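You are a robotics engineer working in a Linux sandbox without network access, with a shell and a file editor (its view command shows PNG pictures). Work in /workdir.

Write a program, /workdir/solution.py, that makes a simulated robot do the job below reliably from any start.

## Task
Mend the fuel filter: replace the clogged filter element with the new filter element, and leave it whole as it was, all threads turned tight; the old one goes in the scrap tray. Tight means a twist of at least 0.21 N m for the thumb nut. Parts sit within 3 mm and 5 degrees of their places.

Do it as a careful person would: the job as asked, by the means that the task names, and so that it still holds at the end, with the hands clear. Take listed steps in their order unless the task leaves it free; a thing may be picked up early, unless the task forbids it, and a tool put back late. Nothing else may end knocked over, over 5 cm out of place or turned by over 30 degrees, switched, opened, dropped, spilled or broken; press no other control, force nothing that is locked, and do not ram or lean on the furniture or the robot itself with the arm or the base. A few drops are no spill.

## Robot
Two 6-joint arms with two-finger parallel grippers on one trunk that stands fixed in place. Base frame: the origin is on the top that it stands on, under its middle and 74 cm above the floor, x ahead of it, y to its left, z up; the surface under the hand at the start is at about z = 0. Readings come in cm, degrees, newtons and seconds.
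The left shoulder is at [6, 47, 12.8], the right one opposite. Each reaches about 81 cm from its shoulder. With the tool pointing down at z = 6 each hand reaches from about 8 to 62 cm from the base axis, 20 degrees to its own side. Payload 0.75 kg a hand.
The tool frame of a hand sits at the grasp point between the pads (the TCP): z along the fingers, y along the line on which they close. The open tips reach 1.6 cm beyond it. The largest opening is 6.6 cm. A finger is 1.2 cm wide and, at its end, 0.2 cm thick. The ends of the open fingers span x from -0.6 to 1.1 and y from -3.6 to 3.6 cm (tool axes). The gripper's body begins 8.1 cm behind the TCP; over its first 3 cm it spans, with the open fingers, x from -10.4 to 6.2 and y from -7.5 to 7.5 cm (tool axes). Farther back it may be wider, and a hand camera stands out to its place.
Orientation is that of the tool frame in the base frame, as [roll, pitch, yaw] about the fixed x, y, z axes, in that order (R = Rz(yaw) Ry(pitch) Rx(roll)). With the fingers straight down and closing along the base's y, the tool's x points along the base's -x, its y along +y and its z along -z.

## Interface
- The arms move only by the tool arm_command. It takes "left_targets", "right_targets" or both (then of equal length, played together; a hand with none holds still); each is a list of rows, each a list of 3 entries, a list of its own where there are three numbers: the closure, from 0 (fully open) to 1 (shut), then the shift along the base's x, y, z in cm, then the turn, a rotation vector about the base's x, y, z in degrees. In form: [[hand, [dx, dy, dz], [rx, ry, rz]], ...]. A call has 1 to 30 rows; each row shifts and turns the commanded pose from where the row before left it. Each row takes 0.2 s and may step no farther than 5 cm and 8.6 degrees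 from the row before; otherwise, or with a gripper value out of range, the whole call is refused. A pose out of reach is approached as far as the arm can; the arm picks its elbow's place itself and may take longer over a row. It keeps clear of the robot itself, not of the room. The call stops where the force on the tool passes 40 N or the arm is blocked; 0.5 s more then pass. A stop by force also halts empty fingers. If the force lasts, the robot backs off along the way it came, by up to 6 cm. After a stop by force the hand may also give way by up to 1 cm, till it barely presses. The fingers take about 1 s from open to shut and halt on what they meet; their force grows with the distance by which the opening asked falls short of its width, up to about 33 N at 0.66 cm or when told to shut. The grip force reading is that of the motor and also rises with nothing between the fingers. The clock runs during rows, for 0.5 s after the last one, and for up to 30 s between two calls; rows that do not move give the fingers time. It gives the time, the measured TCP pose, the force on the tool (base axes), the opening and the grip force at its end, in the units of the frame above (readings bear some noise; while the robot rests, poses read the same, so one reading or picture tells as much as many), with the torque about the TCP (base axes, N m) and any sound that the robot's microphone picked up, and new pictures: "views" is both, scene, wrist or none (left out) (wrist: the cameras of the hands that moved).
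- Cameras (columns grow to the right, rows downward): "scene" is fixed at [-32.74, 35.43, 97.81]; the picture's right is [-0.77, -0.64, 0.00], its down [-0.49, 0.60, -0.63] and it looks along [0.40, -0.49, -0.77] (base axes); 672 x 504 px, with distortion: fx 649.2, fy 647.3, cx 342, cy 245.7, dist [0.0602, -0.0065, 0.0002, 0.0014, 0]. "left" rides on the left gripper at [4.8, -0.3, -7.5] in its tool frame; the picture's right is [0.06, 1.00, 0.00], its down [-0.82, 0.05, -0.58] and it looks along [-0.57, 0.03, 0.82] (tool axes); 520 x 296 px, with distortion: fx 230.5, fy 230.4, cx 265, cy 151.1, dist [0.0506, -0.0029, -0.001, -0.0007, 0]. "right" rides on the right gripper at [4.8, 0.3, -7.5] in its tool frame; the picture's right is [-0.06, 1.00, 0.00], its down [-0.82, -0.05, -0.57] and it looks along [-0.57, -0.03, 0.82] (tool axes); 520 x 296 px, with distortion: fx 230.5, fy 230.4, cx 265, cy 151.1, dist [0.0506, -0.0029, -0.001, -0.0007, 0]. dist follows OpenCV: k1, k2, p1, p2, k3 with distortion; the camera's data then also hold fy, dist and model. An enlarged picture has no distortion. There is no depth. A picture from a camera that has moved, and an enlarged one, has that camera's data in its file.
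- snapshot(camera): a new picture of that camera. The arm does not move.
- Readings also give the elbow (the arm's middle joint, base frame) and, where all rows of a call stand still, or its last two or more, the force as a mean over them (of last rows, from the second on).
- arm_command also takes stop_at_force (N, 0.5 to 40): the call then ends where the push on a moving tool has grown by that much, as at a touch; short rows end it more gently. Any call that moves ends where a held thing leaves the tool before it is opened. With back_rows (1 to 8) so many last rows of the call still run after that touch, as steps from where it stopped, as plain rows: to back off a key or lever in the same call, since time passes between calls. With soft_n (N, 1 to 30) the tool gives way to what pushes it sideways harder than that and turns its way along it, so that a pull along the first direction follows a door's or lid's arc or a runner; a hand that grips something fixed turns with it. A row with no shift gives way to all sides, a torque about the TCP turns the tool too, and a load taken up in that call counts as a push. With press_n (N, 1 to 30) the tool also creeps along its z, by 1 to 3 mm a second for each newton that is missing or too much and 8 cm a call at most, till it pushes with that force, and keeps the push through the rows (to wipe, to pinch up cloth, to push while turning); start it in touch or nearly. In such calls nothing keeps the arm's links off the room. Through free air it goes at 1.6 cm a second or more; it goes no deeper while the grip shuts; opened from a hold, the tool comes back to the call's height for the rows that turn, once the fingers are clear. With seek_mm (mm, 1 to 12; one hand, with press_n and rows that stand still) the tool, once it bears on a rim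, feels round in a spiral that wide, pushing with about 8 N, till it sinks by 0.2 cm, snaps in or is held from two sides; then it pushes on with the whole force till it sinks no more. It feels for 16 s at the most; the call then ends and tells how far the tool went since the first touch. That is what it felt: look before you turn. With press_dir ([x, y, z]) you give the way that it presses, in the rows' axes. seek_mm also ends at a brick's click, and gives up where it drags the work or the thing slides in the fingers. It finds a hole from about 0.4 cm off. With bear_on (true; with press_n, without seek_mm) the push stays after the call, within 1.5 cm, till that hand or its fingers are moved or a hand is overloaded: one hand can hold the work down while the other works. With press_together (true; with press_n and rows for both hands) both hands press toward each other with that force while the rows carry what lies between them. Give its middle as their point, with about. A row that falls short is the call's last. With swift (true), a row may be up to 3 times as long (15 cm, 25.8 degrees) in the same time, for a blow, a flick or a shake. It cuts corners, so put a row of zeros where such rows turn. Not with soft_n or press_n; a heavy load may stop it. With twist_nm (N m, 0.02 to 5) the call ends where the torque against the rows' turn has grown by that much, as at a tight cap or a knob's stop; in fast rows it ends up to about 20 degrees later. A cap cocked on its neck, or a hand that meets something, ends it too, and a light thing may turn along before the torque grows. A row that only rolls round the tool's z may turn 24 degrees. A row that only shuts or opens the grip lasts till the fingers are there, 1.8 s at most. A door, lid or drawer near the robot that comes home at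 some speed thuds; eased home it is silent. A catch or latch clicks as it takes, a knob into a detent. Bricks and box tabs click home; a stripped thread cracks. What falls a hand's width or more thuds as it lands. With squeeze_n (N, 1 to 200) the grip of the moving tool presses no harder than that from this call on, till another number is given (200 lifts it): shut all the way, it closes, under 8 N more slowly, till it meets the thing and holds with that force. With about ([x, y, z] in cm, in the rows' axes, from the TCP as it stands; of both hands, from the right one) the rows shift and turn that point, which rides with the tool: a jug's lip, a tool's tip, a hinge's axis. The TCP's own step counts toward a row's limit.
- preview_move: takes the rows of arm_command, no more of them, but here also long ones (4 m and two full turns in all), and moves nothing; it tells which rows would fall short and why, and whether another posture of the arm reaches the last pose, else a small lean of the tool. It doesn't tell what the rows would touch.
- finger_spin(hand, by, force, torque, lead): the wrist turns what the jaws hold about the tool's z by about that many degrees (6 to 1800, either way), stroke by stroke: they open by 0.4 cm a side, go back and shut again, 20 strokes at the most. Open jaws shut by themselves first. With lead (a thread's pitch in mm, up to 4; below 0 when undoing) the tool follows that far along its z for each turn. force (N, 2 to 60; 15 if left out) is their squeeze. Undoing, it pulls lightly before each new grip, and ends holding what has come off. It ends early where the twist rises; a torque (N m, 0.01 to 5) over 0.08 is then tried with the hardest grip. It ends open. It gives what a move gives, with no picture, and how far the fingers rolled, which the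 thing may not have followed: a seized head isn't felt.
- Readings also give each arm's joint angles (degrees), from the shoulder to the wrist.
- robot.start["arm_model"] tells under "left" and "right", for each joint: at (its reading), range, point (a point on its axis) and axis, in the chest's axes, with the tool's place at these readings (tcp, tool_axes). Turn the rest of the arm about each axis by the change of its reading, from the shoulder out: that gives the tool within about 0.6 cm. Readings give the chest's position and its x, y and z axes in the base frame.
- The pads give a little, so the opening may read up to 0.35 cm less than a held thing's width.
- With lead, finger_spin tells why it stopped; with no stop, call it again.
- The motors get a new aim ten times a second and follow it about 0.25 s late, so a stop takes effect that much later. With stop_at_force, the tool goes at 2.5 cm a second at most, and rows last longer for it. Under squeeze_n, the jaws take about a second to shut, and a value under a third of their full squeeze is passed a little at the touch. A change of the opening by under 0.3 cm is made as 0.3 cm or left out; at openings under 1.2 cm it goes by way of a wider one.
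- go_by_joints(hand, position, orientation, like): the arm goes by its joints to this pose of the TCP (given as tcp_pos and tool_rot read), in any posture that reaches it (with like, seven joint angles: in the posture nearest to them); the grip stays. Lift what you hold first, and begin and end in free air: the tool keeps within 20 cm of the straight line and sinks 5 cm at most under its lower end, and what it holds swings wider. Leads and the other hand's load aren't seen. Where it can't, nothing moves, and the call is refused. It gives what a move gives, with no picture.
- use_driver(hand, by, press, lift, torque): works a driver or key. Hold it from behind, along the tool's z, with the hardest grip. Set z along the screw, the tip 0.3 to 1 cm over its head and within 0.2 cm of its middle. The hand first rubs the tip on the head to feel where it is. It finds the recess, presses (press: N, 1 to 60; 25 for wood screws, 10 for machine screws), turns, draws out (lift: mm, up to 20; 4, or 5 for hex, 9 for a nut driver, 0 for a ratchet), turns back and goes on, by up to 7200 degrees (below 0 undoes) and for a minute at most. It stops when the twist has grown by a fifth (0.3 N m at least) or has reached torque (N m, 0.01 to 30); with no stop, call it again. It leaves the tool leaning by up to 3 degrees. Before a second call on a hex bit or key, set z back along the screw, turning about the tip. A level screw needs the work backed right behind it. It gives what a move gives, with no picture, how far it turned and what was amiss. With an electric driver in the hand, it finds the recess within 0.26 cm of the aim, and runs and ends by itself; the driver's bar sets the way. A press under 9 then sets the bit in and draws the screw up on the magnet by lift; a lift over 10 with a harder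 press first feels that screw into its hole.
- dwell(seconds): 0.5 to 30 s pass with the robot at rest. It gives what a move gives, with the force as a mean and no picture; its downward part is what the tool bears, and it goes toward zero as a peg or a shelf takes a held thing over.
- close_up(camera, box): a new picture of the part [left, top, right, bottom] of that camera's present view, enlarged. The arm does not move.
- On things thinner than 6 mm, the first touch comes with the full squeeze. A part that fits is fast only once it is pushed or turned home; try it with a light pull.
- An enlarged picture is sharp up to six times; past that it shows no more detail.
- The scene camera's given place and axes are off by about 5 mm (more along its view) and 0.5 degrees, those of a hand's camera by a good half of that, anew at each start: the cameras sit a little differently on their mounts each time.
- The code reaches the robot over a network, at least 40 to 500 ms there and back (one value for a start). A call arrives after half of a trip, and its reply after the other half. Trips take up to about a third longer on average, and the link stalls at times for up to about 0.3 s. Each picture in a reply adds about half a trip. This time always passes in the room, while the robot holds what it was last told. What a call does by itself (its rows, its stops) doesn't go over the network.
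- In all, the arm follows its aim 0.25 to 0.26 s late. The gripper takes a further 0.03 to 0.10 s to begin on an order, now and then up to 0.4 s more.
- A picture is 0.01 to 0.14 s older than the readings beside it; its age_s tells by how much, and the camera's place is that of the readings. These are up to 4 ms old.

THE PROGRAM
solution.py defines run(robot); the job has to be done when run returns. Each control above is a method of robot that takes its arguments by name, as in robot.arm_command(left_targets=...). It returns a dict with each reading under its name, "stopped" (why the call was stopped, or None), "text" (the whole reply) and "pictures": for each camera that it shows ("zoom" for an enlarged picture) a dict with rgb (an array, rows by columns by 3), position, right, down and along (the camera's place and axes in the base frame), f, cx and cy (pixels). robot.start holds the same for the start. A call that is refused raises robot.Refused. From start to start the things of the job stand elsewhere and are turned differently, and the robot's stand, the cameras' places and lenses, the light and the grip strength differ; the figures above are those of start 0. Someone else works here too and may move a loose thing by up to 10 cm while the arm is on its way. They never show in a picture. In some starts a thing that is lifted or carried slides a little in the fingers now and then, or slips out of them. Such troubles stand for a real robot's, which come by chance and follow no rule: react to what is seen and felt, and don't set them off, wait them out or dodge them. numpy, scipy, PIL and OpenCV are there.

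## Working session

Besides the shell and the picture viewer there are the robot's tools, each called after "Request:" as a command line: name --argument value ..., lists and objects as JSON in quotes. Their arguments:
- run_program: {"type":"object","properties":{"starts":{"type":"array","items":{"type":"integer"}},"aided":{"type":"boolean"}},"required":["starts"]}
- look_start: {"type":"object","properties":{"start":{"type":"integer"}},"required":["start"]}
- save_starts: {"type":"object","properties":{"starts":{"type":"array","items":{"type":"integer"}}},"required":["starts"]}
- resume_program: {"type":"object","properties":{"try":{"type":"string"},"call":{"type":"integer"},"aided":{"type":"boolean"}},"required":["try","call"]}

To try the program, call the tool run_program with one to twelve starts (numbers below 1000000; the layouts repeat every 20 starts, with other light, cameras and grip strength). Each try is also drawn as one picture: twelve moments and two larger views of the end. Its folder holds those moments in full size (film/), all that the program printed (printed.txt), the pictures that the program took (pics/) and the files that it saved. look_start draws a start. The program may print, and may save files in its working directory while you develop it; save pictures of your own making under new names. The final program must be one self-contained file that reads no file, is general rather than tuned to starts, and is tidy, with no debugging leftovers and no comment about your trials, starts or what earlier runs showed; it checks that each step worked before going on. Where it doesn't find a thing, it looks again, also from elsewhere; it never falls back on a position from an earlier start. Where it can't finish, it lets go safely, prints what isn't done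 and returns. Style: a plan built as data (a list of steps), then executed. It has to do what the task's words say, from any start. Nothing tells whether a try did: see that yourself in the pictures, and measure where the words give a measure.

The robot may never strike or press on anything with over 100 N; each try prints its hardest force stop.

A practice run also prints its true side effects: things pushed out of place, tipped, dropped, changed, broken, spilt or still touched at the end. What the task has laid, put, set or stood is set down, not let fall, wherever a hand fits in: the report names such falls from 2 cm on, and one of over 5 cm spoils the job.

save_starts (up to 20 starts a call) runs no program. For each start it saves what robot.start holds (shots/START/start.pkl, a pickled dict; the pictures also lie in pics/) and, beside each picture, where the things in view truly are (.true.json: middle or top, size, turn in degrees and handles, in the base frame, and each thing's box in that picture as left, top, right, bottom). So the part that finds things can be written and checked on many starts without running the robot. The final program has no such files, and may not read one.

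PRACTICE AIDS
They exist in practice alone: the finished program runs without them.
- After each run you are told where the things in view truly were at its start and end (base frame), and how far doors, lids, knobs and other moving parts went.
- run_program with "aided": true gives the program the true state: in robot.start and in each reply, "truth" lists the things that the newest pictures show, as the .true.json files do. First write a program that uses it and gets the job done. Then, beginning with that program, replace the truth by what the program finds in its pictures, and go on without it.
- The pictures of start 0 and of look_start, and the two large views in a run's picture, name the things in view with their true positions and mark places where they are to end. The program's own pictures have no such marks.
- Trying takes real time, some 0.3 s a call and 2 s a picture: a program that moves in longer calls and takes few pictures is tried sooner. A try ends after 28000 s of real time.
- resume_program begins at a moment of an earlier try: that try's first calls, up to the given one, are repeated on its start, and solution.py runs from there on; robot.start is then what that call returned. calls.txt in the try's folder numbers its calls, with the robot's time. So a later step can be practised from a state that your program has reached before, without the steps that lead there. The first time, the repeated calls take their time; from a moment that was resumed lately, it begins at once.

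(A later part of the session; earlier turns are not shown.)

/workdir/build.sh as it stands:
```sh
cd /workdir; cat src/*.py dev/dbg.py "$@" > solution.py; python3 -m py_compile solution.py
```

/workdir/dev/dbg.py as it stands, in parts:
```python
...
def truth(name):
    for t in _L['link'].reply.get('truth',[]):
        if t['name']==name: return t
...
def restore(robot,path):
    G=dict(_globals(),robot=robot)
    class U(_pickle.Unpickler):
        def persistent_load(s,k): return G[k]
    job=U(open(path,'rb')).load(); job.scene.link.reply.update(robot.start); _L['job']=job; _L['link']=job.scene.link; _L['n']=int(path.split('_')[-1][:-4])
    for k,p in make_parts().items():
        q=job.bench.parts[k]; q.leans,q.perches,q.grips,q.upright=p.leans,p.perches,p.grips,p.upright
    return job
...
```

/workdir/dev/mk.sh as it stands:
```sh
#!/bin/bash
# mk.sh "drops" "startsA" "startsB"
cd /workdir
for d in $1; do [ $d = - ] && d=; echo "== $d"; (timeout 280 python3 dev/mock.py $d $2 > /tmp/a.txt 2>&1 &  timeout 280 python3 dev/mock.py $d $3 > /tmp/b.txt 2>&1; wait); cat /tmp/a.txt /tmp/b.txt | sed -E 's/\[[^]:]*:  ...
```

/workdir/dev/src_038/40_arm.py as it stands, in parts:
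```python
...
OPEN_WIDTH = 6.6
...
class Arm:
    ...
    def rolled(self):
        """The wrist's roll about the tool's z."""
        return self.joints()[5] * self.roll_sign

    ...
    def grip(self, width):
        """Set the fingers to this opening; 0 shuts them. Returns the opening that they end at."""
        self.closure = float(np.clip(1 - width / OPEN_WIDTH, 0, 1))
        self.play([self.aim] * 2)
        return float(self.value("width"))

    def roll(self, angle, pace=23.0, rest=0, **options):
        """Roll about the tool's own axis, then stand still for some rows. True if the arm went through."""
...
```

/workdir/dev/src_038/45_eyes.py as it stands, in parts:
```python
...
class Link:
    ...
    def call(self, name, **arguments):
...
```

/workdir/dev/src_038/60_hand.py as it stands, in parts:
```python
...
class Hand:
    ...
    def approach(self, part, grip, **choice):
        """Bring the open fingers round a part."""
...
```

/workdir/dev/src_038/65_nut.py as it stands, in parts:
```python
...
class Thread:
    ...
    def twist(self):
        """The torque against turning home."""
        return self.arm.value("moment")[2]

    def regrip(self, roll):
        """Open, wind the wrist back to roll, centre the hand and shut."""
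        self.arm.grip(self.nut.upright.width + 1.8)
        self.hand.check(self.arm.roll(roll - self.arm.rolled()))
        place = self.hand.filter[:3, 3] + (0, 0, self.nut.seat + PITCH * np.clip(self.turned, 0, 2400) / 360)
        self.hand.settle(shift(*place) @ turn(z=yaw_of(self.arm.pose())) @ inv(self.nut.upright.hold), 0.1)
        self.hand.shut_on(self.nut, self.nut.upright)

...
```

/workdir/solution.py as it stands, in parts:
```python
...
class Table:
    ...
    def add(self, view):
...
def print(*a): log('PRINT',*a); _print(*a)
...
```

View /workdir/start0/pics/000_scene.png

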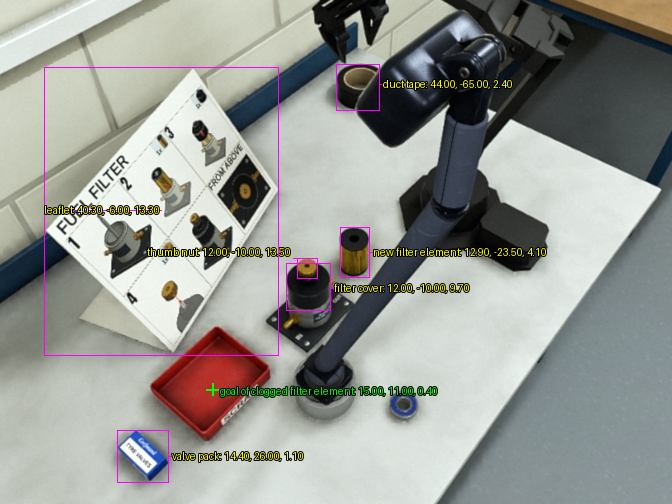

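```bash
cd /workdir && cat > clean.sh <<'E'
cd /workdir; python3 - <<'P'
import glob
open('solution.py','w').write('\n\n\n'.join(open(f).read().strip('\n') for f in sorted(glob.glob('src/*.py')))+'\n')
P
python3 -m py_compile solution.py
E
chmod +x clean.sh; ./clean.sh; awk 'length>120' solution.py | wc -l; wc solution.py; python3 -m pyflakes solution.py 2>&1 | head; python3 -m pycodestyle --max-line-length=120 solution.py 2>&1 | head -5
python3 - <<'E'
import ast,re
s=open('/workdir/solution.py').read(); t=ast.parse(s)
names=set()
for n in ast.walk(t):
    if isinstance(n,(ast.FunctionDef,ast.ClassDef)): names.add(n.name)
    if isinstance(n,ast.Name) and isinstance(n.ctx,ast.Store): names.add(n.id)
    if isinstance(n,ast.Attribute) and isinstance(n.ctx,ast.Store): names.add(n.attr)
    if isinstance(n,ast.alias): names.add(n.asname or n.name)
    if isinstance(n,ast.arg): names.add(n.arg)
loads=set()
for n in ast.walk(t):
    if isinstance(n,ast.Name) and isinstance(n.ctx,ast.Load): loads.add(n.id)
    if isinstance(n,ast.Attribute) and isinstance(n.ctx,ast.Load): loads.add(n.attr)
print('never read:',sorted(names-loads))
# unused args/locals per function
for f in ast.walk(t):
    if isinstance(f,ast.FunctionDef):
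        st={a.arg for a in f.args.args}|{n.id for n in ast.walk(f) if isinstance(n,ast.Name) and isinstance(n.ctx,ast.Store)}
        ld={n.id for n in ast.walk(f) if isinstance(n,ast.Name) and isinstance(n.ctx,ast.Load)}
        u=st-ld-{'self','_'}
        if u: print(f.name,u)
E
grep -n -i -E "start [0-9]|trial|debug|truth|open\(|pickle|TODO" solution.py; bash dev/mk.sh "-" "0 3" "1 19"
```

```text
0
 1802 10172 85228 solution.py
python3.13: No module named pyflakes
python3.13: No module named pycodestyle
never read: ['_', 'run']
edges {'eye'}
hides {'eye'}
== 
0 687s leaflet 9.0 pole 0.0 cpu 8 calr (0,-21) r0 (26,-20) r20 (15,10) r0 r0 r0
3 682s leaflet 9.0 pole 0.0 cpu 8 calr (15,-26) r0 (27,-32) r20 (30,8) r0 r0 r0
1 748s leaflet 9.0 pole 0.0 cpu 8 call calr (15,16) l0 (14,2) l0 (30,28) r20 l0 l0
19 746s leaflet 9.0 pole 0.0 cpu 9 call (26,15) l0 (0,18) calr r10 (10,-18) l0 l0 l0
```

Request:
run_program --starts '[1000,1001,1002,1003,1004,1005,1006,1007,1008,1009,1010,1011]'

```text
start 1000: the program ran to its end; ended at 721 s after 478 calls; force stops 0; side effects: none; picture: runs/039_start1000/film.png
truly, at the start (base frame, cm): new filter element middle [12.9, -23.5, 4.1], turned -125.0 degrees; filter cover middle [12.0, -10.0, 9.7], turned -90.0 degrees; thumb nut middle [12.0, -10.0, 13.5], turned -90.0 degrees; scrap top [15.0, 11.0, 0.4], turned -90.0 degrees; leaflet middle [40.3, -6.0, 13.3], turned -72.0 degrees; valve pack middle [14.4, 26.0, 1.1], turned 180.0 degrees
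truly, at the end (base frame, cm): filter cover middle [11.9, -10.0, 9.7], turned -86.0 degrees; thumb nut middle [12.0, -10.0, 13.5], turned 63.0 degrees; clogged filter element middle [14.8, 9.2, 4.5], turned -119.0 degrees; scrap top [15.0, 11.0, 0.4], turned -90.0 degrees; duct tape middle [44.0, -65.0, 2.4], turned -30.0 degrees; valve pack middle [14.4, 26.0, 1.1], turned 180.0 degrees
Done: the filter is whole and tight with the new element, and the old one is in the scrap tray.

start 1001: the program ran to its end; ended at 794 s after 487 calls; force stops 0; side effects: none; picture: runs/039_start1001/film.png
truly, at the start (base frame, cm): new filter element middle [37.2, -13.5, 4.1], turned -56.0 degrees; filter cover middle [27.0, 5.0, 9.7], turned -90.0 degrees; thumb nut middle [27.0, 5.0, 13.5], turned -90.0 degrees; scrap top [30.0, 26.0, 0.4], turned -90.0 degrees; scrap tray middle [30.0, 26.0, 1.8], turned -90.0 degrees; valve pack middle [29.4, 41.0, 1.1], turned 180.0 degrees; leaflet middle [59.1, -1.4, 13.3], turned -94.0 degrees; ball bearing middle [3.4, 9.0, 0.7], turned -97.0 degrees
truly, at the end (base frame, cm): new filter element middle [27.0, 5.1, 5.9], turned -35.0 degrees; filter cover middle [26.9, 5.0, 9.7], turned -104.0 degrees; thumb nut middle [27.0, 5.0, 13.5], turned 52.0 degrees; clogged filter element middle [29.7, 27.1, 4.5], turned -60.0 degrees; scrap top [30.0, 26.0, 0.4], turned -90.0 degrees; valve pack middle [29.4, 41.0, 1.1], turned 180.0 degrees; scrap tray middle [30.0, 26.0, 1.8], turned -90.0 degrees; duct tape middle [59.0, -50.0, 2.4], turned -30.0 degrees
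Done: the filter is whole and tight with the new element, and the old one is in the scrap tray.

start 1002: the program ran to its end; ended at 983 s after 556 calls; force stops 0; side effects: none; picture: runs/039_start1002/film.png
truly, at the start (base frame, cm): new filter element middle [30.6, -14.7, 4.1], turned -28.0 degrees; filter cover middle [27.0, 5.0, 9.7], turned -90.0 degrees; thumb nut middle [27.0, 5.0, 13.5], turned -90.0 degrees; scrap top [30.0, 26.0, 0.4], turned -90.0 degrees; scrap tray middle [30.0, 26.0, 1.8], turned -90.0 degrees; leaflet middle [54.0, 9.1, 13.3], turned -86.0 degrees; valve pack middle [29.4, 41.0, 1.1], turned 180.0 degrees; ball bearing middle [3.4, 9.0, 0.7], turned -97.0 degrees
truly, at the end (base frame, cm): filter cover middle [27.0, 5.1, 9.7], turned -86.0 degrees; thumb nut middle [27.0, 5.0, 13.5], turned 57.0 degrees; clogged filter element middle [30.4, 27.6, 4.5], turned -93.0 degrees; scrap top [30.0, 26.0, 0.4], turned -90.0 degrees; valve pack middle [29.4, 41.0, 1.1], turned 180.0 degrees; scrap tray middle [30.0, 26.0, 1.8], turned -90.0 degrees; duct tape middle [59.0, -50.0, 2.4], turned -30.0 degrees
set the cover aside: the cover slipped out of the fingers
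set the cover aside: the cover slipped out of the fingers
Done: the filter is whole and tight with the new element, and the old one is in the scrap tray.

start 1003: the program ran to its end; ended at 1026 s after 655 calls; force stops 0; side effects: none; picture: runs/039_start1003/film.png
truly, at the start (base frame, cm): new filter element middle [12.7, -10.9, 4.1], turned 139.0 degrees; filter cover middle [27.0, -15.0, 9.7], turned -90.0 degrees; thumb nut middle [27.0, -15.0, 13.5], turned -90.0 degrees; scrap top [30.0, 6.0, 0.4], turned -90.0 degrees; leaflet middle [45.0, -26.3, 13.3], turned -92.0 degrees; valve pack middle [29.4, 21.0, 1.1], turned 180.0 degrees
truly, at the end (base frame, cm): filter cover middle [27.0, -15.1, 9.7], turned -61.0 degrees; thumb nut middle [27.0, -15.0, 13.5], turned 0.0 degrees; clogged filter element middle [30.7, 7.8, 4.5], turned -81.0 degrees; scrap top [30.0, 6.0, 0.4], turned -90.0 degrees; leaflet middle [45.0, -26.3, 13.3], turned -92.0 degrees; valve pack middle [29.4, 21.0, 1.1], turned 180.0 degrees
put the cover on: the cover slipped out of the fingers
start the thumb nut on its thread: the thumb nut is not where it was
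Done: the filter is whole and tight with the new element, and the old one is in the scrap tray.

start 1004: the program ran to its end; ended at 811 s after 467 calls; force stops 0; side effects: none; picture: runs/039_start1004/film.png
truly, at the start (base frame, cm): new filter element middle [19.2, -10.4, 4.1], turned -13.0 degrees; filter cover middle [27.0, 5.0, 9.7], turned -90.0 degrees; thumb nut middle [27.0, 5.0, 13.5], turned -90.0 degrees; scrap top [30.0, 26.0, 0.4], turned -90.0 degrees; scrap tray middle [30.0, 26.0, 1.8], turned -90.0 degrees; leaflet middle [50.0, -3.0, 13.3], turned -92.0 degrees; valve pack middle [29.4, 41.0, 1.1], turned 180.0 degrees; ball bearing middle [3.4, 9.0, 0.7], turned -97.0 degrees; duct tape middle [59.0, -50.0, 2.4], turned -30.0 degrees
truly, at the end (base frame, cm): new filter element middle [27.0, 5.0, 5.9], turned 3.0 degrees; filter cover middle [27.0, 5.0, 9.7], turned -96.0 degrees; thumb nut middle [27.0, 5.0, 13.5], turned 54.0 degrees; clogged filter element middle [30.6, 27.9, 4.5], turned -64.0 degrees; scrap top [30.0, 26.0, 0.4], turned -90.0 degrees; valve pack middle [29.4, 41.0, 1.1], turned 180.0 degrees; scrap tray middle [30.0, 26.0, 1.8], turned -90.0 degrees; duct tape middle [59.0, -50.0, 2.4], turned -30.0 degrees
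Done: the filter is whole and tight with the new element, and the old one is in the scrap tray.

start 1005: the program ran to its end; ended at 733 s after 478 calls; force stops 0; side effects: none; picture: runs/039_start1005/film.png
truly, at the start (base frame, cm): new filter element middle [7.7, -24.8, 4.1], turned -128.0 degrees; filter cover middle [17.0, -15.0, 9.7], turned -90.0 degrees; thumb nut middle [17.0, -15.0, 13.5], turned -90.0 degrees; scrap top [20.0, 6.0, 0.4], turned -90.0 degrees; leaflet middle [42.8, -26.3, 13.3], turned -101.0 degrees; valve pack middle [19.4, 21.0, 1.1], turned 180.0 degrees
truly, at the end (base frame, cm): filter cover middle [16.9, -15.0, 9.7], turned -88.0 degrees; thumb nut middle [17.0, -15.0, 13.5], turned 57.0 degrees; clogged filter element middle [19.7, 4.3, 4.5], turned -87.0 degrees; leaflet middle [42.8, -26.3, 13.3], turned -101.0 degrees; valve pack middle [19.4, 21.0, 1.1], turned 180.0 degrees; duct tape middle [49.0, -70.0, 2.4], turned -30.0 degrees
Done: the filter is whole and tight with the new element, and the old one is in the scrap tray.

start 1006: the program ran to its end; ended at 857 s after 499 calls; force stops 0; side effects: none; picture: runs/039_start1006/film.png
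truly, at the start (base frame, cm): new filter element middle [26.2, -13.5, 4.1], turned 47.0 degrees; filter cover middle [27.0, 5.0, 9.7], turned -90.0 degrees; thumb nut middle [27.0, 5.0, 13.5], turned -90.0 degrees; scrap top [30.0, 26.0, 0.4], turned -90.0 degrees; scrap tray middle [30.0, 26.0, 1.8], turned -90.0 degrees; valve pack middle [29.4, 41.0, 1.1], turned 180.0 degrees; leaflet middle [54.5, 0.1, 13.3], turned -82.0 degrees; ball bearing middle [3.4, 9.0, 0.7], turned -97.0 degrees; duct tape middle [59.0, -50.0, 2.4], turned -30.0 degrees
truly, at the end (base frame, cm): new filter element middle [27.0, 5.0, 5.9], turned 54.0 degrees; filter cover middle [27.0, 5.0, 9.7], turned -98.0 degrees; thumb nut middle [27.0, 5.0, 13.5], turned 59.0 degrees; clogged filter element middle [30.4, 27.8, 4.5], turned -64.0 degrees; scrap top [30.0, 26.0, 0.4], turned -90.0 degrees; valve pack middle [29.4, 41.0, 1.1], turned 180.0 degrees; scrap tray middle [30.0, 26.0, 1.8], turned -90.0 degrees; duct tape middle [59.0, -50.0, 2.4], turned -30.0 degrees
Done: the filter is whole and tight with the new element, and the old one is in the scrap tray.

start 1007: the program ran to its end; ended at 783 s after 466 calls; force stops 0; side effects: none; picture: runs/039_start1007/film.png
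truly, at the start (base frame, cm): new filter element middle [14.3, -24.4, 4.1], turned -136.0 degrees; filter cover middle [12.0, -10.0, 9.7], turned -90.0 degrees; thumb nut middle [12.0, -10.0, 13.5], turned -90.0 degrees; scrap top [15.0, 11.0, 0.4], turned -90.0 degrees; leaflet middle [41.5, -21.7, 13.3], turned -77.0 degrees; valve pack middle [14.4, 26.0, 1.1], turned 180.0 degrees
truly, at the end (base frame, cm): filter cover middle [12.1, -10.0, 9.7], turned -82.0 degrees; thumb nut middle [12.0, -10.0, 13.5], turned 112.0 degrees; clogged filter element middle [14.9, 9.4, 4.5], turned -73.0 degrees; leaflet middle [41.5, -21.7, 13.3], turned -77.0 degrees; duct tape middle [44.0, -65.0, 2.4], turned -30.0 degrees; valve pack middle [14.4, 26.0, 1.1], turned 180.0 degrees
set the thumb nut aside: the thumb nut slipped out of the fingers
Done: the filter is whole and tight with the new element, and the old one is in the scrap tray.

start 1008: the program ran to its end; ended at 756 s after 475 calls; force stops 0; side effects: none; picture: runs/039_start1008/film.png
truly, at the start (base frame, cm): new filter element middle [21.5, -24.3, 4.1], turned 32.0 degrees; filter cover middle [12.0, -10.0, 9.7], turned -90.0 degrees; thumb nut middle [12.0, -10.0, 13.5], turned -90.0 degrees; scrap top [15.0, 11.0, 0.4], turned -90.0 degrees; leaflet middle [40.4, -16.1, 13.3], turned -90.0 degrees; valve pack middle [14.4, 26.0, 1.1], turned 180.0 degrees; duct tape middle [44.0, -65.0, 2.4], turned -30.0 degrees
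truly, at the end (base frame, cm): new filter element middle [12.0, -10.0, 5.9], turned 58.0 degrees; filter cover middle [11.9, -10.0, 9.7], turned -83.0 degrees; thumb nut middle [12.0, -10.0, 13.5], turned 53.0 degrees; clogged filter element middle [15.1, 9.1, 4.5], turned -89.0 degrees; scrap top [15.0, 11.0, 0.4], turned -90.0 degrees; duct tape middle [44.0, -65.0, 2.4], turned -30.0 degrees; valve pack middle [14.4, 26.0, 1.1], turned 180.0 degrees; leaflet middle [40.4, -16.1, 13.3], turned -90.0 degrees
Done: the filter is whole and tight with the new element, and the old one is in the scrap tray.

start 1009: the program ran to its end; ended at 793 s after 467 calls; force stops 0; side effects: none; picture: runs/039_start1009/film.png
truly, at the start (base frame, cm): new filter element middle [16.3, -24.6, 4.1], turned 92.0 degrees; filter cover middle [27.0, -15.0, 9.7], turned -90.0 degrees; thumb nut middle [27.0, -15.0, 13.5], turned -90.0 degrees; scrap top [30.0, 6.0, 0.4], turned -90.0 degrees; valve pack middle [29.4, 21.0, 1.1], turned 180.0 degrees; leaflet middle [53.7, -14.4, 13.3], turned -93.0 degrees
truly, at the end (base frame, cm): filter cover middle [27.0, -15.1, 9.7], turned -82.0 degrees; thumb nut middle [27.0, -15.0, 13.5], turned 64.0 degrees; clogged filter element middle [30.6, 4.3, 4.5], turned -82.0 degrees; scrap top [30.0, 6.1, 0.4], turned -90.0 degrees; valve pack middle [29.4, 21.0, 1.1], turned 180.0 degrees
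Done: the filter is whole and tight with the new element, and the old one is in the scrap tray.

start 1010: the program ran to its end; ended at 791 s after 501 calls; force stops 0; side effects: none; picture: runs/039_start1010/film.png
truly, at the start (base frame, cm): new filter element middle [28.4, -13.1, 4.1], turned 98.0 degrees; filter cover middle [27.0, 5.0, 9.7], turned -90.0 degrees; thumb nut middle [27.0, 5.0, 13.5], turned -90.0 degrees; scrap top [30.0, 26.0, 0.4], turned -90.0 degrees; scrap tray middle [30.0, 26.0, 1.8], turned -90.0 degrees; valve pack middle [29.4, 41.0, 1.1], turned 180.0 degrees; leaflet middle [58.3, 1.5, 13.3], turned -95.0 degrees; ball bearing middle [3.4, 9.0, 0.7], turned -97.0 degrees
truly, at the end (base frame, cm): filter cover middle [27.1, 5.0, 9.7], turned -97.0 degrees; thumb nut middle [27.0, 5.0, 13.5], turned 84.0 degrees; clogged filter element middle [29.5, 27.2, 4.5], turned -66.0 degrees; valve pack middle [29.4, 41.0, 1.1], turned 180.0 degrees; scrap tray middle [30.1, 25.9, 1.8], turned -90.0 degrees; duct tape middle [59.0, -50.0, 2.4], turned -30.0 degrees
start the thumb nut on its thread: the thumb nut is not where it was
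Done: the filter is whole and tight with the new element, and the old one is in the scrap tray.

start 1011: the program ran to its end; ended at 772 s after 498 calls; force stops 0; side effects: none; picture: runs/039_start1011/film.png
truly, at the start (base frame, cm): new filter element middle [36.9, -11.9, 4.1], turned 90.0 degrees; filter cover middle [27.0, 5.0, 9.7], turned -90.0 degrees; thumb nut middle [27.0, 5.0, 13.5], turned -90.0 degrees; scrap top [30.0, 26.0, 0.4], turned -90.0 degrees; scrap tray middle [30.0, 26.0, 1.8], turned -90.0 degrees; valve pack middle [29.4, 41.0, 1.1], turned 180.0 degrees; leaflet middle [58.4, 8.2, 13.3], turned -86.0 degrees; ball bearing middle [3.4, 9.0, 0.7], turned -97.0 degrees
truly, at the end (base frame, cm): new filter element middle [27.0, 5.0, 5.9], turned 109.0 degrees; filter cover middle [26.9, 5.0, 9.7], turned -98.0 degrees; thumb nut middle [27.0, 5.0, 13.5], turned 57.0 degrees; clogged filter element middle [30.5, 27.5, 4.5], turned -80.0 degrees; scrap top [30.0, 26.0, 0.4], turned -90.0 degrees; valve pack middle [29.4, 41.0, 1.1], turned 180.0 degrees; scrap tray middle [30.0, 26.0, 1.8], turned -90.0 degrees; duct tape middle [59.0, -50.0, 2.4], turned -30.0 degrees
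Done: the filter is whole and tight with the new element, and the old one is in the scrap tray.
```

```bash
cd /workdir; ls runs/039_start1003; tail -22 runs/039_start1003/calls.txt | cut -c1-260; grep -h -A12 -B16 'seated thumb' runs/038_start240/log.txt | sed 's/  */ /g' | cut -c1-170 | head -24
```

```text
calls.txt
film
film.png
pics
printed.txt
solution.py
634 994.1 s arm_command
635 995.5 s arm_command
636 996.9 s arm_command
637 998.3 s arm_command
638 999.8 s arm_command
639 1001.2 s arm_command
640 1002.6 s arm_command
641 1004.0 s arm_command
642 1005.4 s arm_command
643 1006.8 s arm_command
644 1008.3 s arm_command
645 1009.7 s arm_command
646 1011.1 s arm_command
647 1012.3 s arm_command
648 1013.5 s arm_command
649 1014.8 s arm_command
650 1016.2 s arm_command
651 1018.6 s arm_command
652 1018.7 s close_up
653 1019.9 s arm_command
654 1020.9 s arm_command
655 1025.9 s arm_command
[688s #454] roll 8 j6 -87 [11.56 -9.88 14.94] lean [-0.08 -0.36] F [-1.2 -5.1 2.8] Mz -0.01 w 3.1
[689s #455] roll 8 j6 -79 [11.56 -9.88 14.94] lean [-0.09 -0.35] F [-1.6 -5.3 0.6] Mz 0.05 w 3.1
[691s #456] roll 8 j6 -71 [11.56 -9.88 14.94] lean [-0.05 -0.39] F [-1.7 -6.1 -0.3] Mz 0.03 w 3.1
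[692s #457] roll 8 j6 -63 [11.55 -9.88 14.94] lean [-0.05 -0.4 ] F [-1.6 -5. 0.8] Mz 0.04 w 3.1
[694s #458] roll 8 j6 -55 [11.55 -9.89 14.93] lean [-0.07 -0.41] F [-2.8 -5.8 -0.5] Mz 0.08 w 3.1
[695s #459] roll 8 j6 -47 [11.55 -9.88 14.93] lean [-0.04 -0.39] F [-1.5 -2.4 1.8] Mz 0.05 w 3.1
[697s #460] roll 8 j6 -39 [11.55 -9.88 14.93] lean [-0.07 -0.39] F [-0.3 -2.9 0.5] Mz 0.08 w 3.1
[698s #461] roll 8 j6 -31 [11.55 -9.88 14.92] lean [-0.04 -0.42] F [-1.3 -2. 5.3] Mz 0.05 w 3.1
[700s #462] roll 8 j6 -23 [11.55 -9.88 14.92] lean [-0.07 -0.44] F [-0.9 -2.7 0.5] Mz 0.08 w 3.1
[701s #463] roll 8 j6 -16 [11.55 -9.87 14.92] lean [-0.05 -0.48] F [-1.4 -4.1 1.1] Mz 0.22 w 3.1
[702s #464] roll 2 j6 -14 [11.54 -9.82 14.94] lean [-0.06 -0.33] F [-1.8 -1. -0.3] Mz 0.14 w 3.1
[704s #465] roll 8 j6 -6 [11.54 -9.8 14.94] lean [-0.05 -0.27] F [-0.1 -1.2 1.5] Mz 0.27 w 3.01
[705s #466] roll 2 j6 -4 [11.55 -9.78 14.94] lean [-0.06 -0.24] F [-0.5 -1.4 1.3] Mz 0.33 w 3.01
[706s #467] roll 2 j6 -2 [11.56 -9.77 14.94] lean [-0.04 -0.18] F [ 0.1 -0.4 2.5] Mz 0.42 w 3.01
[710s #469] travel right [ 10.77 -14.79 21. ] tilt 0 j6 -4 err [-0.05 -0.1 0.02 -0.22 -0.04 -0.31]
[710s #470] TRUTH moved thumb nut [ 12.1 -10. 15.5] -> [ 12. -10. 13.5] tilt 0
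[710s #470] seated thumb nut True [(0.88, [-0.05, 0.0, -0.05, 0.14, -0.41, -0.04]), (0.87, [0.09, 0.02, 0.08, -0.52, 0.49, -0.0])] true [12.0, -10.0, 13.5] tilt 0 yaw 65.
[710s #470] ===== set down what the hands hold
[710s #470] ===== take the hands away
[720s #474] travel right [ 28.02 -47. 32. ] tilt 0 j6 -4 err [ 0.2 0.19 0.18 0. -0.11 0.23]
[720s #474] PRINT Done: the filter is whole and tight with the new element, and the old one is in the scrap tray.
```

View /workdir/runs/039_start1003/film.png

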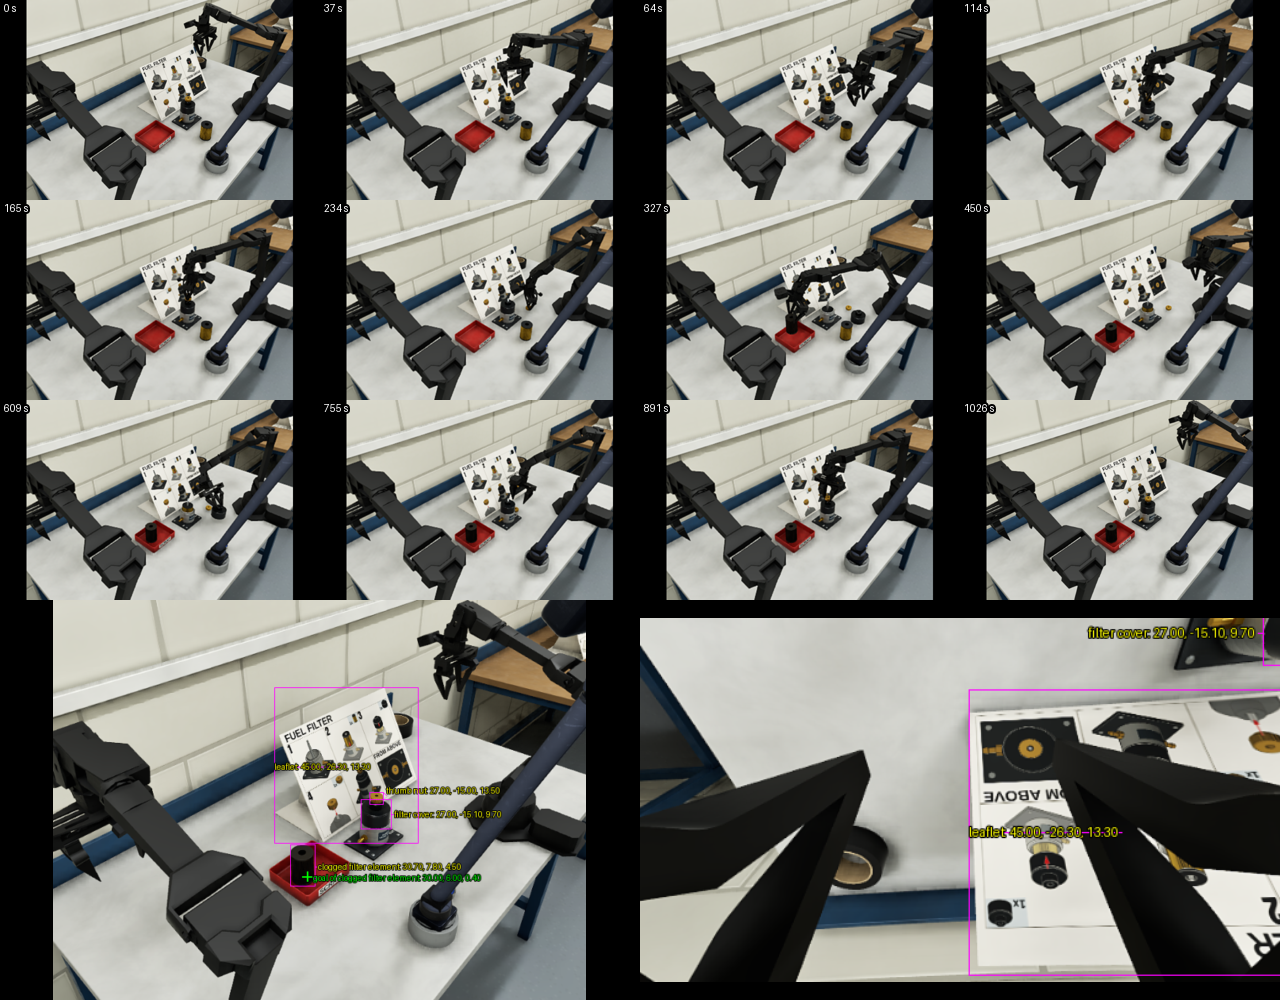

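```bash
cd /workdir && ls runs/038_start240/state_* | tail -20 | tr '\n' ' '; cat > dev/t8.py <<'E'
def run(robot):
    job=restore(robot,'/workdir/runs/038_start240/state_470.pkl')
    hand,nut,th=job.main,job.bench.parts['nut'],job.thread; arm=hand.arm
    def yaw():
        job.scene.link.call('snapshot',camera=arm.side); return (truth('thumb nut') or {}).get('yaw')
    hand.approach(nut,nut.upright,rolls=[0]); th.turned=0
    arm.grip(4.9)
    for s in (1,-1):
        z=[]
        for k in range(6): arm.roll(4*s,4.1,rest=2); z.append(float(th.twist()))
        print('open fingers, way',s,z)
    th.regrip(0); print('true yaw',yaw())
    for k in range(12):
        arm.roll(1.5,4.1,rest=2); t=float(th.twist()); print('home',round(arm.rolled(),1),t,yaw())
        if t>0.42: break
    th.regrip(0)
    for k in range(16):
        arm.roll(-1.5,4.1,rest=2); print('undo',round(arm.rolled(),1),float(th.twist()),yaw())
    arm.grip(OPEN_WIDTH)
E
./build.sh dev/t8.py
```

```text
runs/038_start240/state_0.pkl runs/038_start240/state_107.pkl runs/038_start240/state_123.pkl runs/038_start240/state_158.pkl runs/038_start240/state_16.pkl runs/038_start240/state_210.pkl runs/038_start240/state_23.pkl runs/038_start240/state_26.pkl runs/038_start240/state_278.pkl runs/038_start240/state_331.pkl runs/038_start240/state_34.pkl runs/038_start240/state_372.pkl runs/038_start240/state_470.pkl 
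```

Request:
resume_program --try "038_start240" --call 470 --aided true

```text
start 240: the program ran to its end; ended at 781 s after 74 calls; force stops 0; side effects: none; picture: runs/040_start240/film.png
truly, at the start (base frame, cm): new filter element middle [12.9, -23.5, 4.1], turned -125.0 degrees; filter cover middle [12.0, -10.0, 9.7], turned -90.0 degrees; thumb nut middle [12.0, -10.0, 13.5], turned -90.0 degrees; scrap top [15.0, 11.0, 0.4], turned -90.0 degrees; duct tape middle [44.0, -65.0, 2.4], turned -30.0 degrees; leaflet middle [40.3, -6.0, 13.3], turned -72.0 degrees; valve pack middle [14.4, 26.0, 1.1], turned 180.0 degrees
truly, at the end (base frame, cm): filter cover middle [11.9, -10.0, 9.7], turned -89.0 degrees; thumb nut middle [12.0, -10.0, 13.5], turned 85.0 degrees; clogged filter element middle [15.2, 9.4, 4.5], turned -119.0 degrees; scrap top [15.0, 11.1, 0.4], turned -90.0 degrees; scrap tray middle [15.0, 11.1, 1.8], turned -90.0 degrees; ball bearing middle [-11.6, -6.0, 0.7], turned -97.0 degrees; leaflet middle [40.3, -6.0, 13.3], turned -72.0 degrees; valve pack middle [14.4, 26.0, 1.1], turned 180.0 degrees
open fingers, way 1 [0.06, 0.0, 0.05, 0.01, 0.03, 0.07]
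open fingers, way -1 [-0.04, 0.01, -0.04, -0.03, 0.01, -0.04]
true yaw 65.0
home -0.1 0.3 65.0
home 1.2 0.45 64.0
undo -0.2 -0.27 64.0
undo -1.2 -0.33 64.0
undo -2.5 -0.37 64.0
undo -4.1 -0.3 66.0
undo -5.9 -0.23 68.0
undo -7.6 -0.2 69.0
undo -9.3 -0.13 71.0
undo -10.8 -0.06 73.0
undo -12.6 -0.04 74.0
undo -14.1 -0.07 76.0
undo -15.2 -0.09 77.0
undo -16.6 -0.07 78.0
undo -18.4 -0.03 80.0
undo -20.0 -0.06 82.0
undo -21.9 -0.08 84.0
undo -23.1 -0.07 85.0
```

```bash
cd /workdir && ./clean.sh && cmp solution.py runs/039_start1000/solution.py && echo same; cp solution.py dev/clean_039.py; cat runs/03[3-8]*/log.txt | grep SOUND | sed 's/^[^]]*\] //' | sort | uniq -c | sort -rn | head
```

```text
same
     11 SOUND heard thud
```

Request:
run_program --starts '[1012,1013,1014,1015,1016,1017,1018,1019,1039,1059,1023,1036]'

```text
start 1012: the program ran to its end; ended at 937 s after 497 calls; force stops 0; side effects: none; picture: runs/041_start1012/film.png
truly, at the start (base frame, cm): new filter element middle [22.3, -18.2, 4.1], turned -85.0 degrees; filter cover middle [27.0, 5.0, 9.7], turned -90.0 degrees; thumb nut middle [27.0, 5.0, 13.5], turned -90.0 degrees; scrap top [30.0, 26.0, 0.4], turned -90.0 degrees; scrap tray middle [30.0, 26.0, 1.8], turned -90.0 degrees; valve pack middle [29.4, 41.0, 1.1], turned 180.0 degrees; leaflet middle [54.0, 6.7, 13.3], turned -101.0 degrees; ball bearing middle [3.4, 9.0, 0.7], turned -97.0 degrees
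truly, at the end (base frame, cm): new filter element middle [27.0, 5.0, 5.9], turned -80.0 degrees; filter cover middle [26.9, 5.0, 9.7], turned -98.0 degrees; thumb nut middle [27.0, 5.0, 13.5], turned 60.0 degrees; clogged filter element middle [30.3, 24.6, 4.5], turned -113.0 degrees; scrap top [30.0, 26.0, 0.4], turned -90.0 degrees; valve pack middle [29.4, 41.0, 1.1], turned 180.0 degrees; scrap tray middle [30.0, 26.0, 1.8], turned -90.0 degrees; duct tape middle [59.0, -50.0, 2.4], turned -30.0 degrees
put the new element in: the new element is not where it was
Done: the filter is whole and tight with the new element, and the old one is in the scrap tray.

start 1013: the program ran to its end; ended at 709 s after 483 calls; force stops 0; side effects: none; picture: runs/041_start1013/film.png
truly, at the start (base frame, cm): new filter element middle [21.4, -22.8, 4.1], turned 125.0 degrees; filter cover middle [12.0, -10.0, 9.7], turned -90.0 degrees; thumb nut middle [12.0, -10.0, 13.5], turned -90.0 degrees; scrap top [15.0, 11.0, 0.4], turned -90.0 degrees; leaflet middle [42.2, -13.7, 13.3], turned -102.0 degrees; valve pack middle [14.4, 26.0, 1.1], turned 180.0 degrees
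truly, at the end (base frame, cm): filter cover middle [12.0, -10.0, 9.7], turned -86.0 degrees; thumb nut middle [12.0, -10.0, 13.5], turned 30.0 degrees; clogged filter element middle [15.2, 12.4, 4.5], turned -89.0 degrees; scrap top [15.0, 11.0, 0.4], turned -90.0 degrees; duct tape middle [44.0, -65.0, 2.4], turned -30.0 degrees; valve pack middle [14.4, 26.0, 1.1], turned 180.0 degrees; leaflet middle [42.2, -13.7, 13.3], turned -102.0 degrees
Done: the filter is whole and tight with the new element, and the old one is in the scrap tray.

start 1014: the program ran to its end; ended at 955 s after 488 calls; force stops 0; side effects: none; picture: runs/041_start1014/film.png
truly, at the start (base frame, cm): new filter element middle [6.1, -21.2, 4.1], turned 93.0 degrees; filter cover middle [12.0, -10.0, 9.7], turned -90.0 degrees; thumb nut middle [12.0, -10.0, 13.5], turned -90.0 degrees; scrap top [15.0, 11.0, 0.4], turned -90.0 degrees; duct tape middle [44.0, -65.0, 2.4], turned -30.0 degrees; valve pack middle [14.4, 26.0, 1.1], turned 180.0 degrees
truly, at the end (base frame, cm): filter cover middle [12.0, -10.1, 9.7], turned -88.0 degrees; thumb nut middle [12.0, -10.0, 13.5], turned 58.0 degrees; clogged filter element middle [14.8, 9.2, 4.5], turned -89.0 degrees; duct tape middle [44.0, -65.0, 2.4], turned -30.0 degrees; valve pack middle [14.4, 26.0, 1.1], turned 180.0 degrees
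Done: the filter is whole and tight with the new element, and the old one is in the scrap tray.

start 1015: the program ran to its end; ended at 831 s after 536 calls; force stops 0; side effects: none; picture: runs/041_start1015/film.png
truly, at the start (base frame, cm): new filter element middle [15.2, -23.4, 4.1], turned -105.0 degrees; filter cover middle [12.0, -10.0, 9.7], turned -90.0 degrees; thumb nut middle [12.0, -10.0, 13.5], turned -90.0 degrees; scrap top [15.0, 11.0, 0.4], turned -90.0 degrees; leaflet middle [39.0, -15.6, 13.3], turned -88.0 degrees; duct tape middle [44.0, -65.0, 2.4], turned -30.0 degrees; valve pack middle [14.4, 26.0, 1.1], turned 180.0 degrees
truly, at the end (base frame, cm): filter cover middle [12.1, -10.0, 9.7], turned -86.0 degrees; thumb nut middle [12.0, -10.0, 13.5], turned 125.0 degrees; clogged filter element middle [14.7, 12.6, 4.5], turned -88.0 degrees; scrap top [15.0, 11.0, 0.4], turned -90.0 degrees; duct tape middle [44.0, -65.0, 2.4], turned -30.0 degrees; valve pack middle [14.4, 26.0, 1.1], turned 180.0 degrees; leaflet middle [39.0, -15.6, 13.3], turned -88.0 degrees
start the thumb nut on its thread: the thumb nut is not where it was
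Done: the filter is whole and tight with the new element, and the old one is in the scrap tray.

start 1016: the program ran to its end; ended at 754 s after 477 calls; force stops 0; side effects: none; picture: runs/041_start1016/film.png
truly, at the start (base frame, cm): new filter element middle [10.9, -24.4, 4.1], turned -32.0 degrees; filter cover middle [12.0, -10.0, 9.7], turned -90.0 degrees; thumb nut middle [12.0, -10.0, 13.5], turned -90.0 degrees; scrap top [15.0, 11.0, 0.4], turned -90.0 degrees; valve pack middle [14.4, 26.0, 1.1], turned 180.0 degrees; leaflet middle [33.6, -0.6, 13.3], turned -88.0 degrees
truly, at the end (base frame, cm): filter cover middle [12.0, -10.0, 9.7], turned -90.0 degrees; thumb nut middle [12.0, -10.0, 13.5], turned 83.0 degrees; clogged filter element middle [15.4, 9.4, 4.5], turned -134.0 degrees; scrap top [15.0, 11.0, 0.4], turned -90.0 degrees; duct tape middle [44.0, -65.0, 2.4], turned -30.0 degrees; valve pack middle [14.4, 26.0, 1.1], turned 180.0 degrees
Done: the filter is whole and tight with the new element, and the old one is in the scrap tray.

start 1017: the program ran to its end; ended at 728 s after 476 calls; force stops 0; side effects: none; picture: runs/041_start1017/film.png
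truly, at the start (base frame, cm): new filter element middle [15.6, -22.6, 4.1], turned 147.0 degrees; filter cover middle [27.0, -15.0, 9.7], turned -90.0 degrees; thumb nut middle [27.0, -15.0, 13.5], turned -90.0 degrees; scrap top [30.0, 6.0, 0.4], turned -90.0 degrees; valve pack middle [29.4, 21.0, 1.1], turned 180.0 degrees; leaflet middle [52.8, -8.5, 13.3], turned -94.0 degrees
truly, at the end (base frame, cm): filter cover middle [26.9, -15.0, 9.7], turned -86.0 degrees; thumb nut middle [27.0, -15.0, 13.5], turned 59.0 degrees; clogged filter element middle [29.9, 4.9, 4.5], turned -82.0 degrees; scrap top [30.0, 6.0, 0.4], turned -90.0 degrees; valve pack middle [29.4, 21.0, 1.1], turned 180.0 degrees
Done: the filter is whole and tight with the new element, and the old one is in the scrap tray.

start 1018: the program ran to its end; ended at 791 s after 479 calls; force stops 0; side effects: none; picture: runs/041_start1018/film.png
truly, at the start (base frame, cm): new filter element middle [20.5, -26.0, 4.1], turned -40.0 degrees; filter cover middle [12.0, -10.0, 9.7], turned -90.0 degrees; thumb nut middle [12.0, -10.0, 13.5], turned -90.0 degrees; scrap top [15.0, 11.0, 0.4], turned -90.0 degrees; valve pack middle [14.4, 26.0, 1.1], turned 180.0 degrees; leaflet middle [40.5, -1.3, 13.3], turned -101.0 degrees
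truly, at the end (base frame, cm): filter cover middle [12.0, -10.0, 9.7], turned -84.0 degrees; thumb nut middle [12.0, -10.0, 13.5], turned 52.0 degrees; clogged filter element middle [14.7, 9.4, 4.5], turned -89.0 degrees; scrap top [15.0, 11.1, 0.4], turned -90.0 degrees; duct tape middle [44.0, -65.0, 2.4], turned -30.0 degrees; valve pack middle [14.4, 26.0, 1.1], turned 180.0 degrees
Done: the filter is whole and tight with the new element, and the old one is in the scrap tray.

start 1019: the program ran to its end; ended at 838 s after 536 calls; force stops 0; side effects: none; picture: runs/041_start1019/film.png
truly, at the start (base frame, cm): new filter element middle [11.2, 18.9, 4.1], turned -102.0 degrees; filter cover middle [13.0, 5.0, 9.7], turned 90.0 degrees; thumb nut middle [13.0, 5.0, 13.5], turned 90.0 degrees; scrap top [10.0, -16.0, 0.4], turned 90.0 degrees; ball bearing middle [36.6, 1.0, 0.7], turned 83.0 degrees; scrap tray middle [10.0, -16.0, 1.8], turned 90.0 degrees; valve pack middle [10.6, -31.0, 1.1], turned 0.0 degrees
truly, at the end (base frame, cm): new filter element middle [13.0, 5.0, 5.9], turned -103.0 degrees; filter cover middle [12.9, 5.0, 9.7], turned 82.0 degrees; thumb nut middle [13.0, 5.0, 13.5], turned -113.0 degrees; clogged filter element middle [9.7, -17.3, 4.5], turned 91.0 degrees; scrap top [10.0, -15.9, 0.4], turned 90.0 degrees; valve pack middle [10.6, -31.0, 1.1], turned 0.0 degrees
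Done: the filter is whole and tight with the new element, and the old one is in the scrap tray.

start 1039: the program ran to its end; ended at 734 s after 485 calls; force stops 0; side effects: none; picture: runs/041_start1039/film.png
truly, at the start (base frame, cm): new filter element middle [11.2, 18.9, 4.1], turned -102.0 degrees; filter cover middle [13.0, 5.0, 9.7], turned 90.0 degrees; thumb nut middle [13.0, 5.0, 13.5], turned 90.0 degrees; scrap top [10.0, -16.0, 0.4], turned 90.0 degrees; ball bearing middle [36.6, 1.0, 0.7], turned 83.0 degrees
truly, at the end (base frame, cm): new filter element middle [13.0, 5.0, 5.9], turned -102.0 degrees; filter cover middle [12.9, 5.0, 9.7], turned 84.0 degrees; thumb nut middle [13.0, 5.0, 13.5], turned -128.0 degrees; clogged filter element middle [9.8, -17.2, 4.5], turned 122.0 degrees; scrap top [10.0, -15.8, 0.4], turned 90.0 degrees; valve pack middle [10.6, -31.0, 1.1], turned 0.0 degrees
Done: the filter is whole and tight with the new element, and the old one is in the scrap tray.

start 1059: the program ran to its end; ended at 796 s after 506 calls; force stops 0; side effects: none; picture: runs/041_start1059/film.png
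truly, at the start (base frame, cm): new filter element middle [11.2, 18.9, 4.1], turned -102.0 degrees; filter cover middle [13.0, 5.0, 9.7], turned 90.0 degrees; thumb nut middle [13.0, 5.0, 13.5], turned 90.0 degrees; scrap top [10.0, -16.0, 0.4], turned 90.0 degrees; ball bearing middle [36.6, 1.0, 0.7], turned 83.0 degrees; scrap tray middle [10.0, -16.0, 1.8], turned 90.0 degrees; valve pack middle [10.6, -31.0, 1.1], turned 0.0 degrees
truly, at the end (base frame, cm): new filter element middle [13.0, 4.9, 5.9], turned -103.0 degrees; filter cover middle [13.0, 5.1, 9.7], turned 85.0 degrees; thumb nut middle [13.0, 5.0, 13.5], turned -128.0 degrees; clogged filter element middle [10.1, -17.3, 4.5], turned 91.0 degrees; scrap top [10.0, -15.9, 0.4], turned 90.0 degrees; valve pack middle [10.6, -31.0, 1.1], turned 0.0 degrees
Done: the filter is whole and tight with the new element, and the old one is in the scrap tray.

start 1023: the program ran to its end; ended at 864 s after 470 calls; force stops 0; side effects: none; picture: runs/041_start1023/film.png
truly, at the start (base frame, cm): new filter element middle [12.7, -10.9, 4.1], turned 139.0 degrees; filter cover middle [27.0, -15.0, 9.7], turned -90.0 degrees; thumb nut middle [27.0, -15.0, 13.5], turned -90.0 degrees; scrap top [30.0, 6.0, 0.4], turned -90.0 degrees; leaflet middle [45.0, -26.3, 13.3], turned -92.0 degrees; valve pack middle [29.4, 21.0, 1.1], turned 180.0 degrees; ball bearing middle [3.4, -11.0, 0.7], turned -97.0 degrees
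truly, at the end (base frame, cm): filter cover middle [27.0, -15.0, 9.7], turned -83.0 degrees; thumb nut middle [27.0, -15.0, 13.5], turned 54.0 degrees; clogged filter element middle [30.5, 4.9, 4.5], turned -82.0 degrees; scrap top [30.1, 6.1, 0.4], turned -90.0 degrees; leaflet middle [45.0, -26.3, 13.3], turned -92.0 degrees; valve pack middle [29.4, 21.0, 1.1], turned 180.0 degrees
Done: the filter is whole and tight with the new element, and the old one is in the scrap tray.

start 1036: the program ran to its end; ended at 838 s after 488 calls; force stops 0; side effects: none; picture: runs/041_start1036/film.png
truly, at the start (base frame, cm): new filter element middle [10.9, -24.4, 4.1], turned -32.0 degrees; filter cover middle [12.0, -10.0, 9.7], turned -90.0 degrees; thumb nut middle [12.0, -10.0, 13.5], turned -90.0 degrees; scrap top [15.0, 11.0, 0.4], turned -90.0 degrees; leaflet middle [33.6, -0.6, 13.3], turned -88.0 degrees; valve pack middle [14.4, 26.0, 1.1], turned 180.0 degrees
truly, at the end (base frame, cm): filter cover middle [12.0, -10.1, 9.7], turned -94.0 degrees; thumb nut middle [12.0, -10.0, 13.5], turned 80.0 degrees; clogged filter element middle [15.3, 9.2, 4.5], turned -120.0 degrees; scrap top [15.0, 11.1, 0.4], turned -90.0 degrees; duct tape middle [44.0, -65.0, 2.4], turned -30.0 degrees; valve pack middle [14.4, 26.0, 1.1], turned 180.0 degrees
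Done: the filter is whole and tight with the new element, and the old one is in the scrap tray.
```

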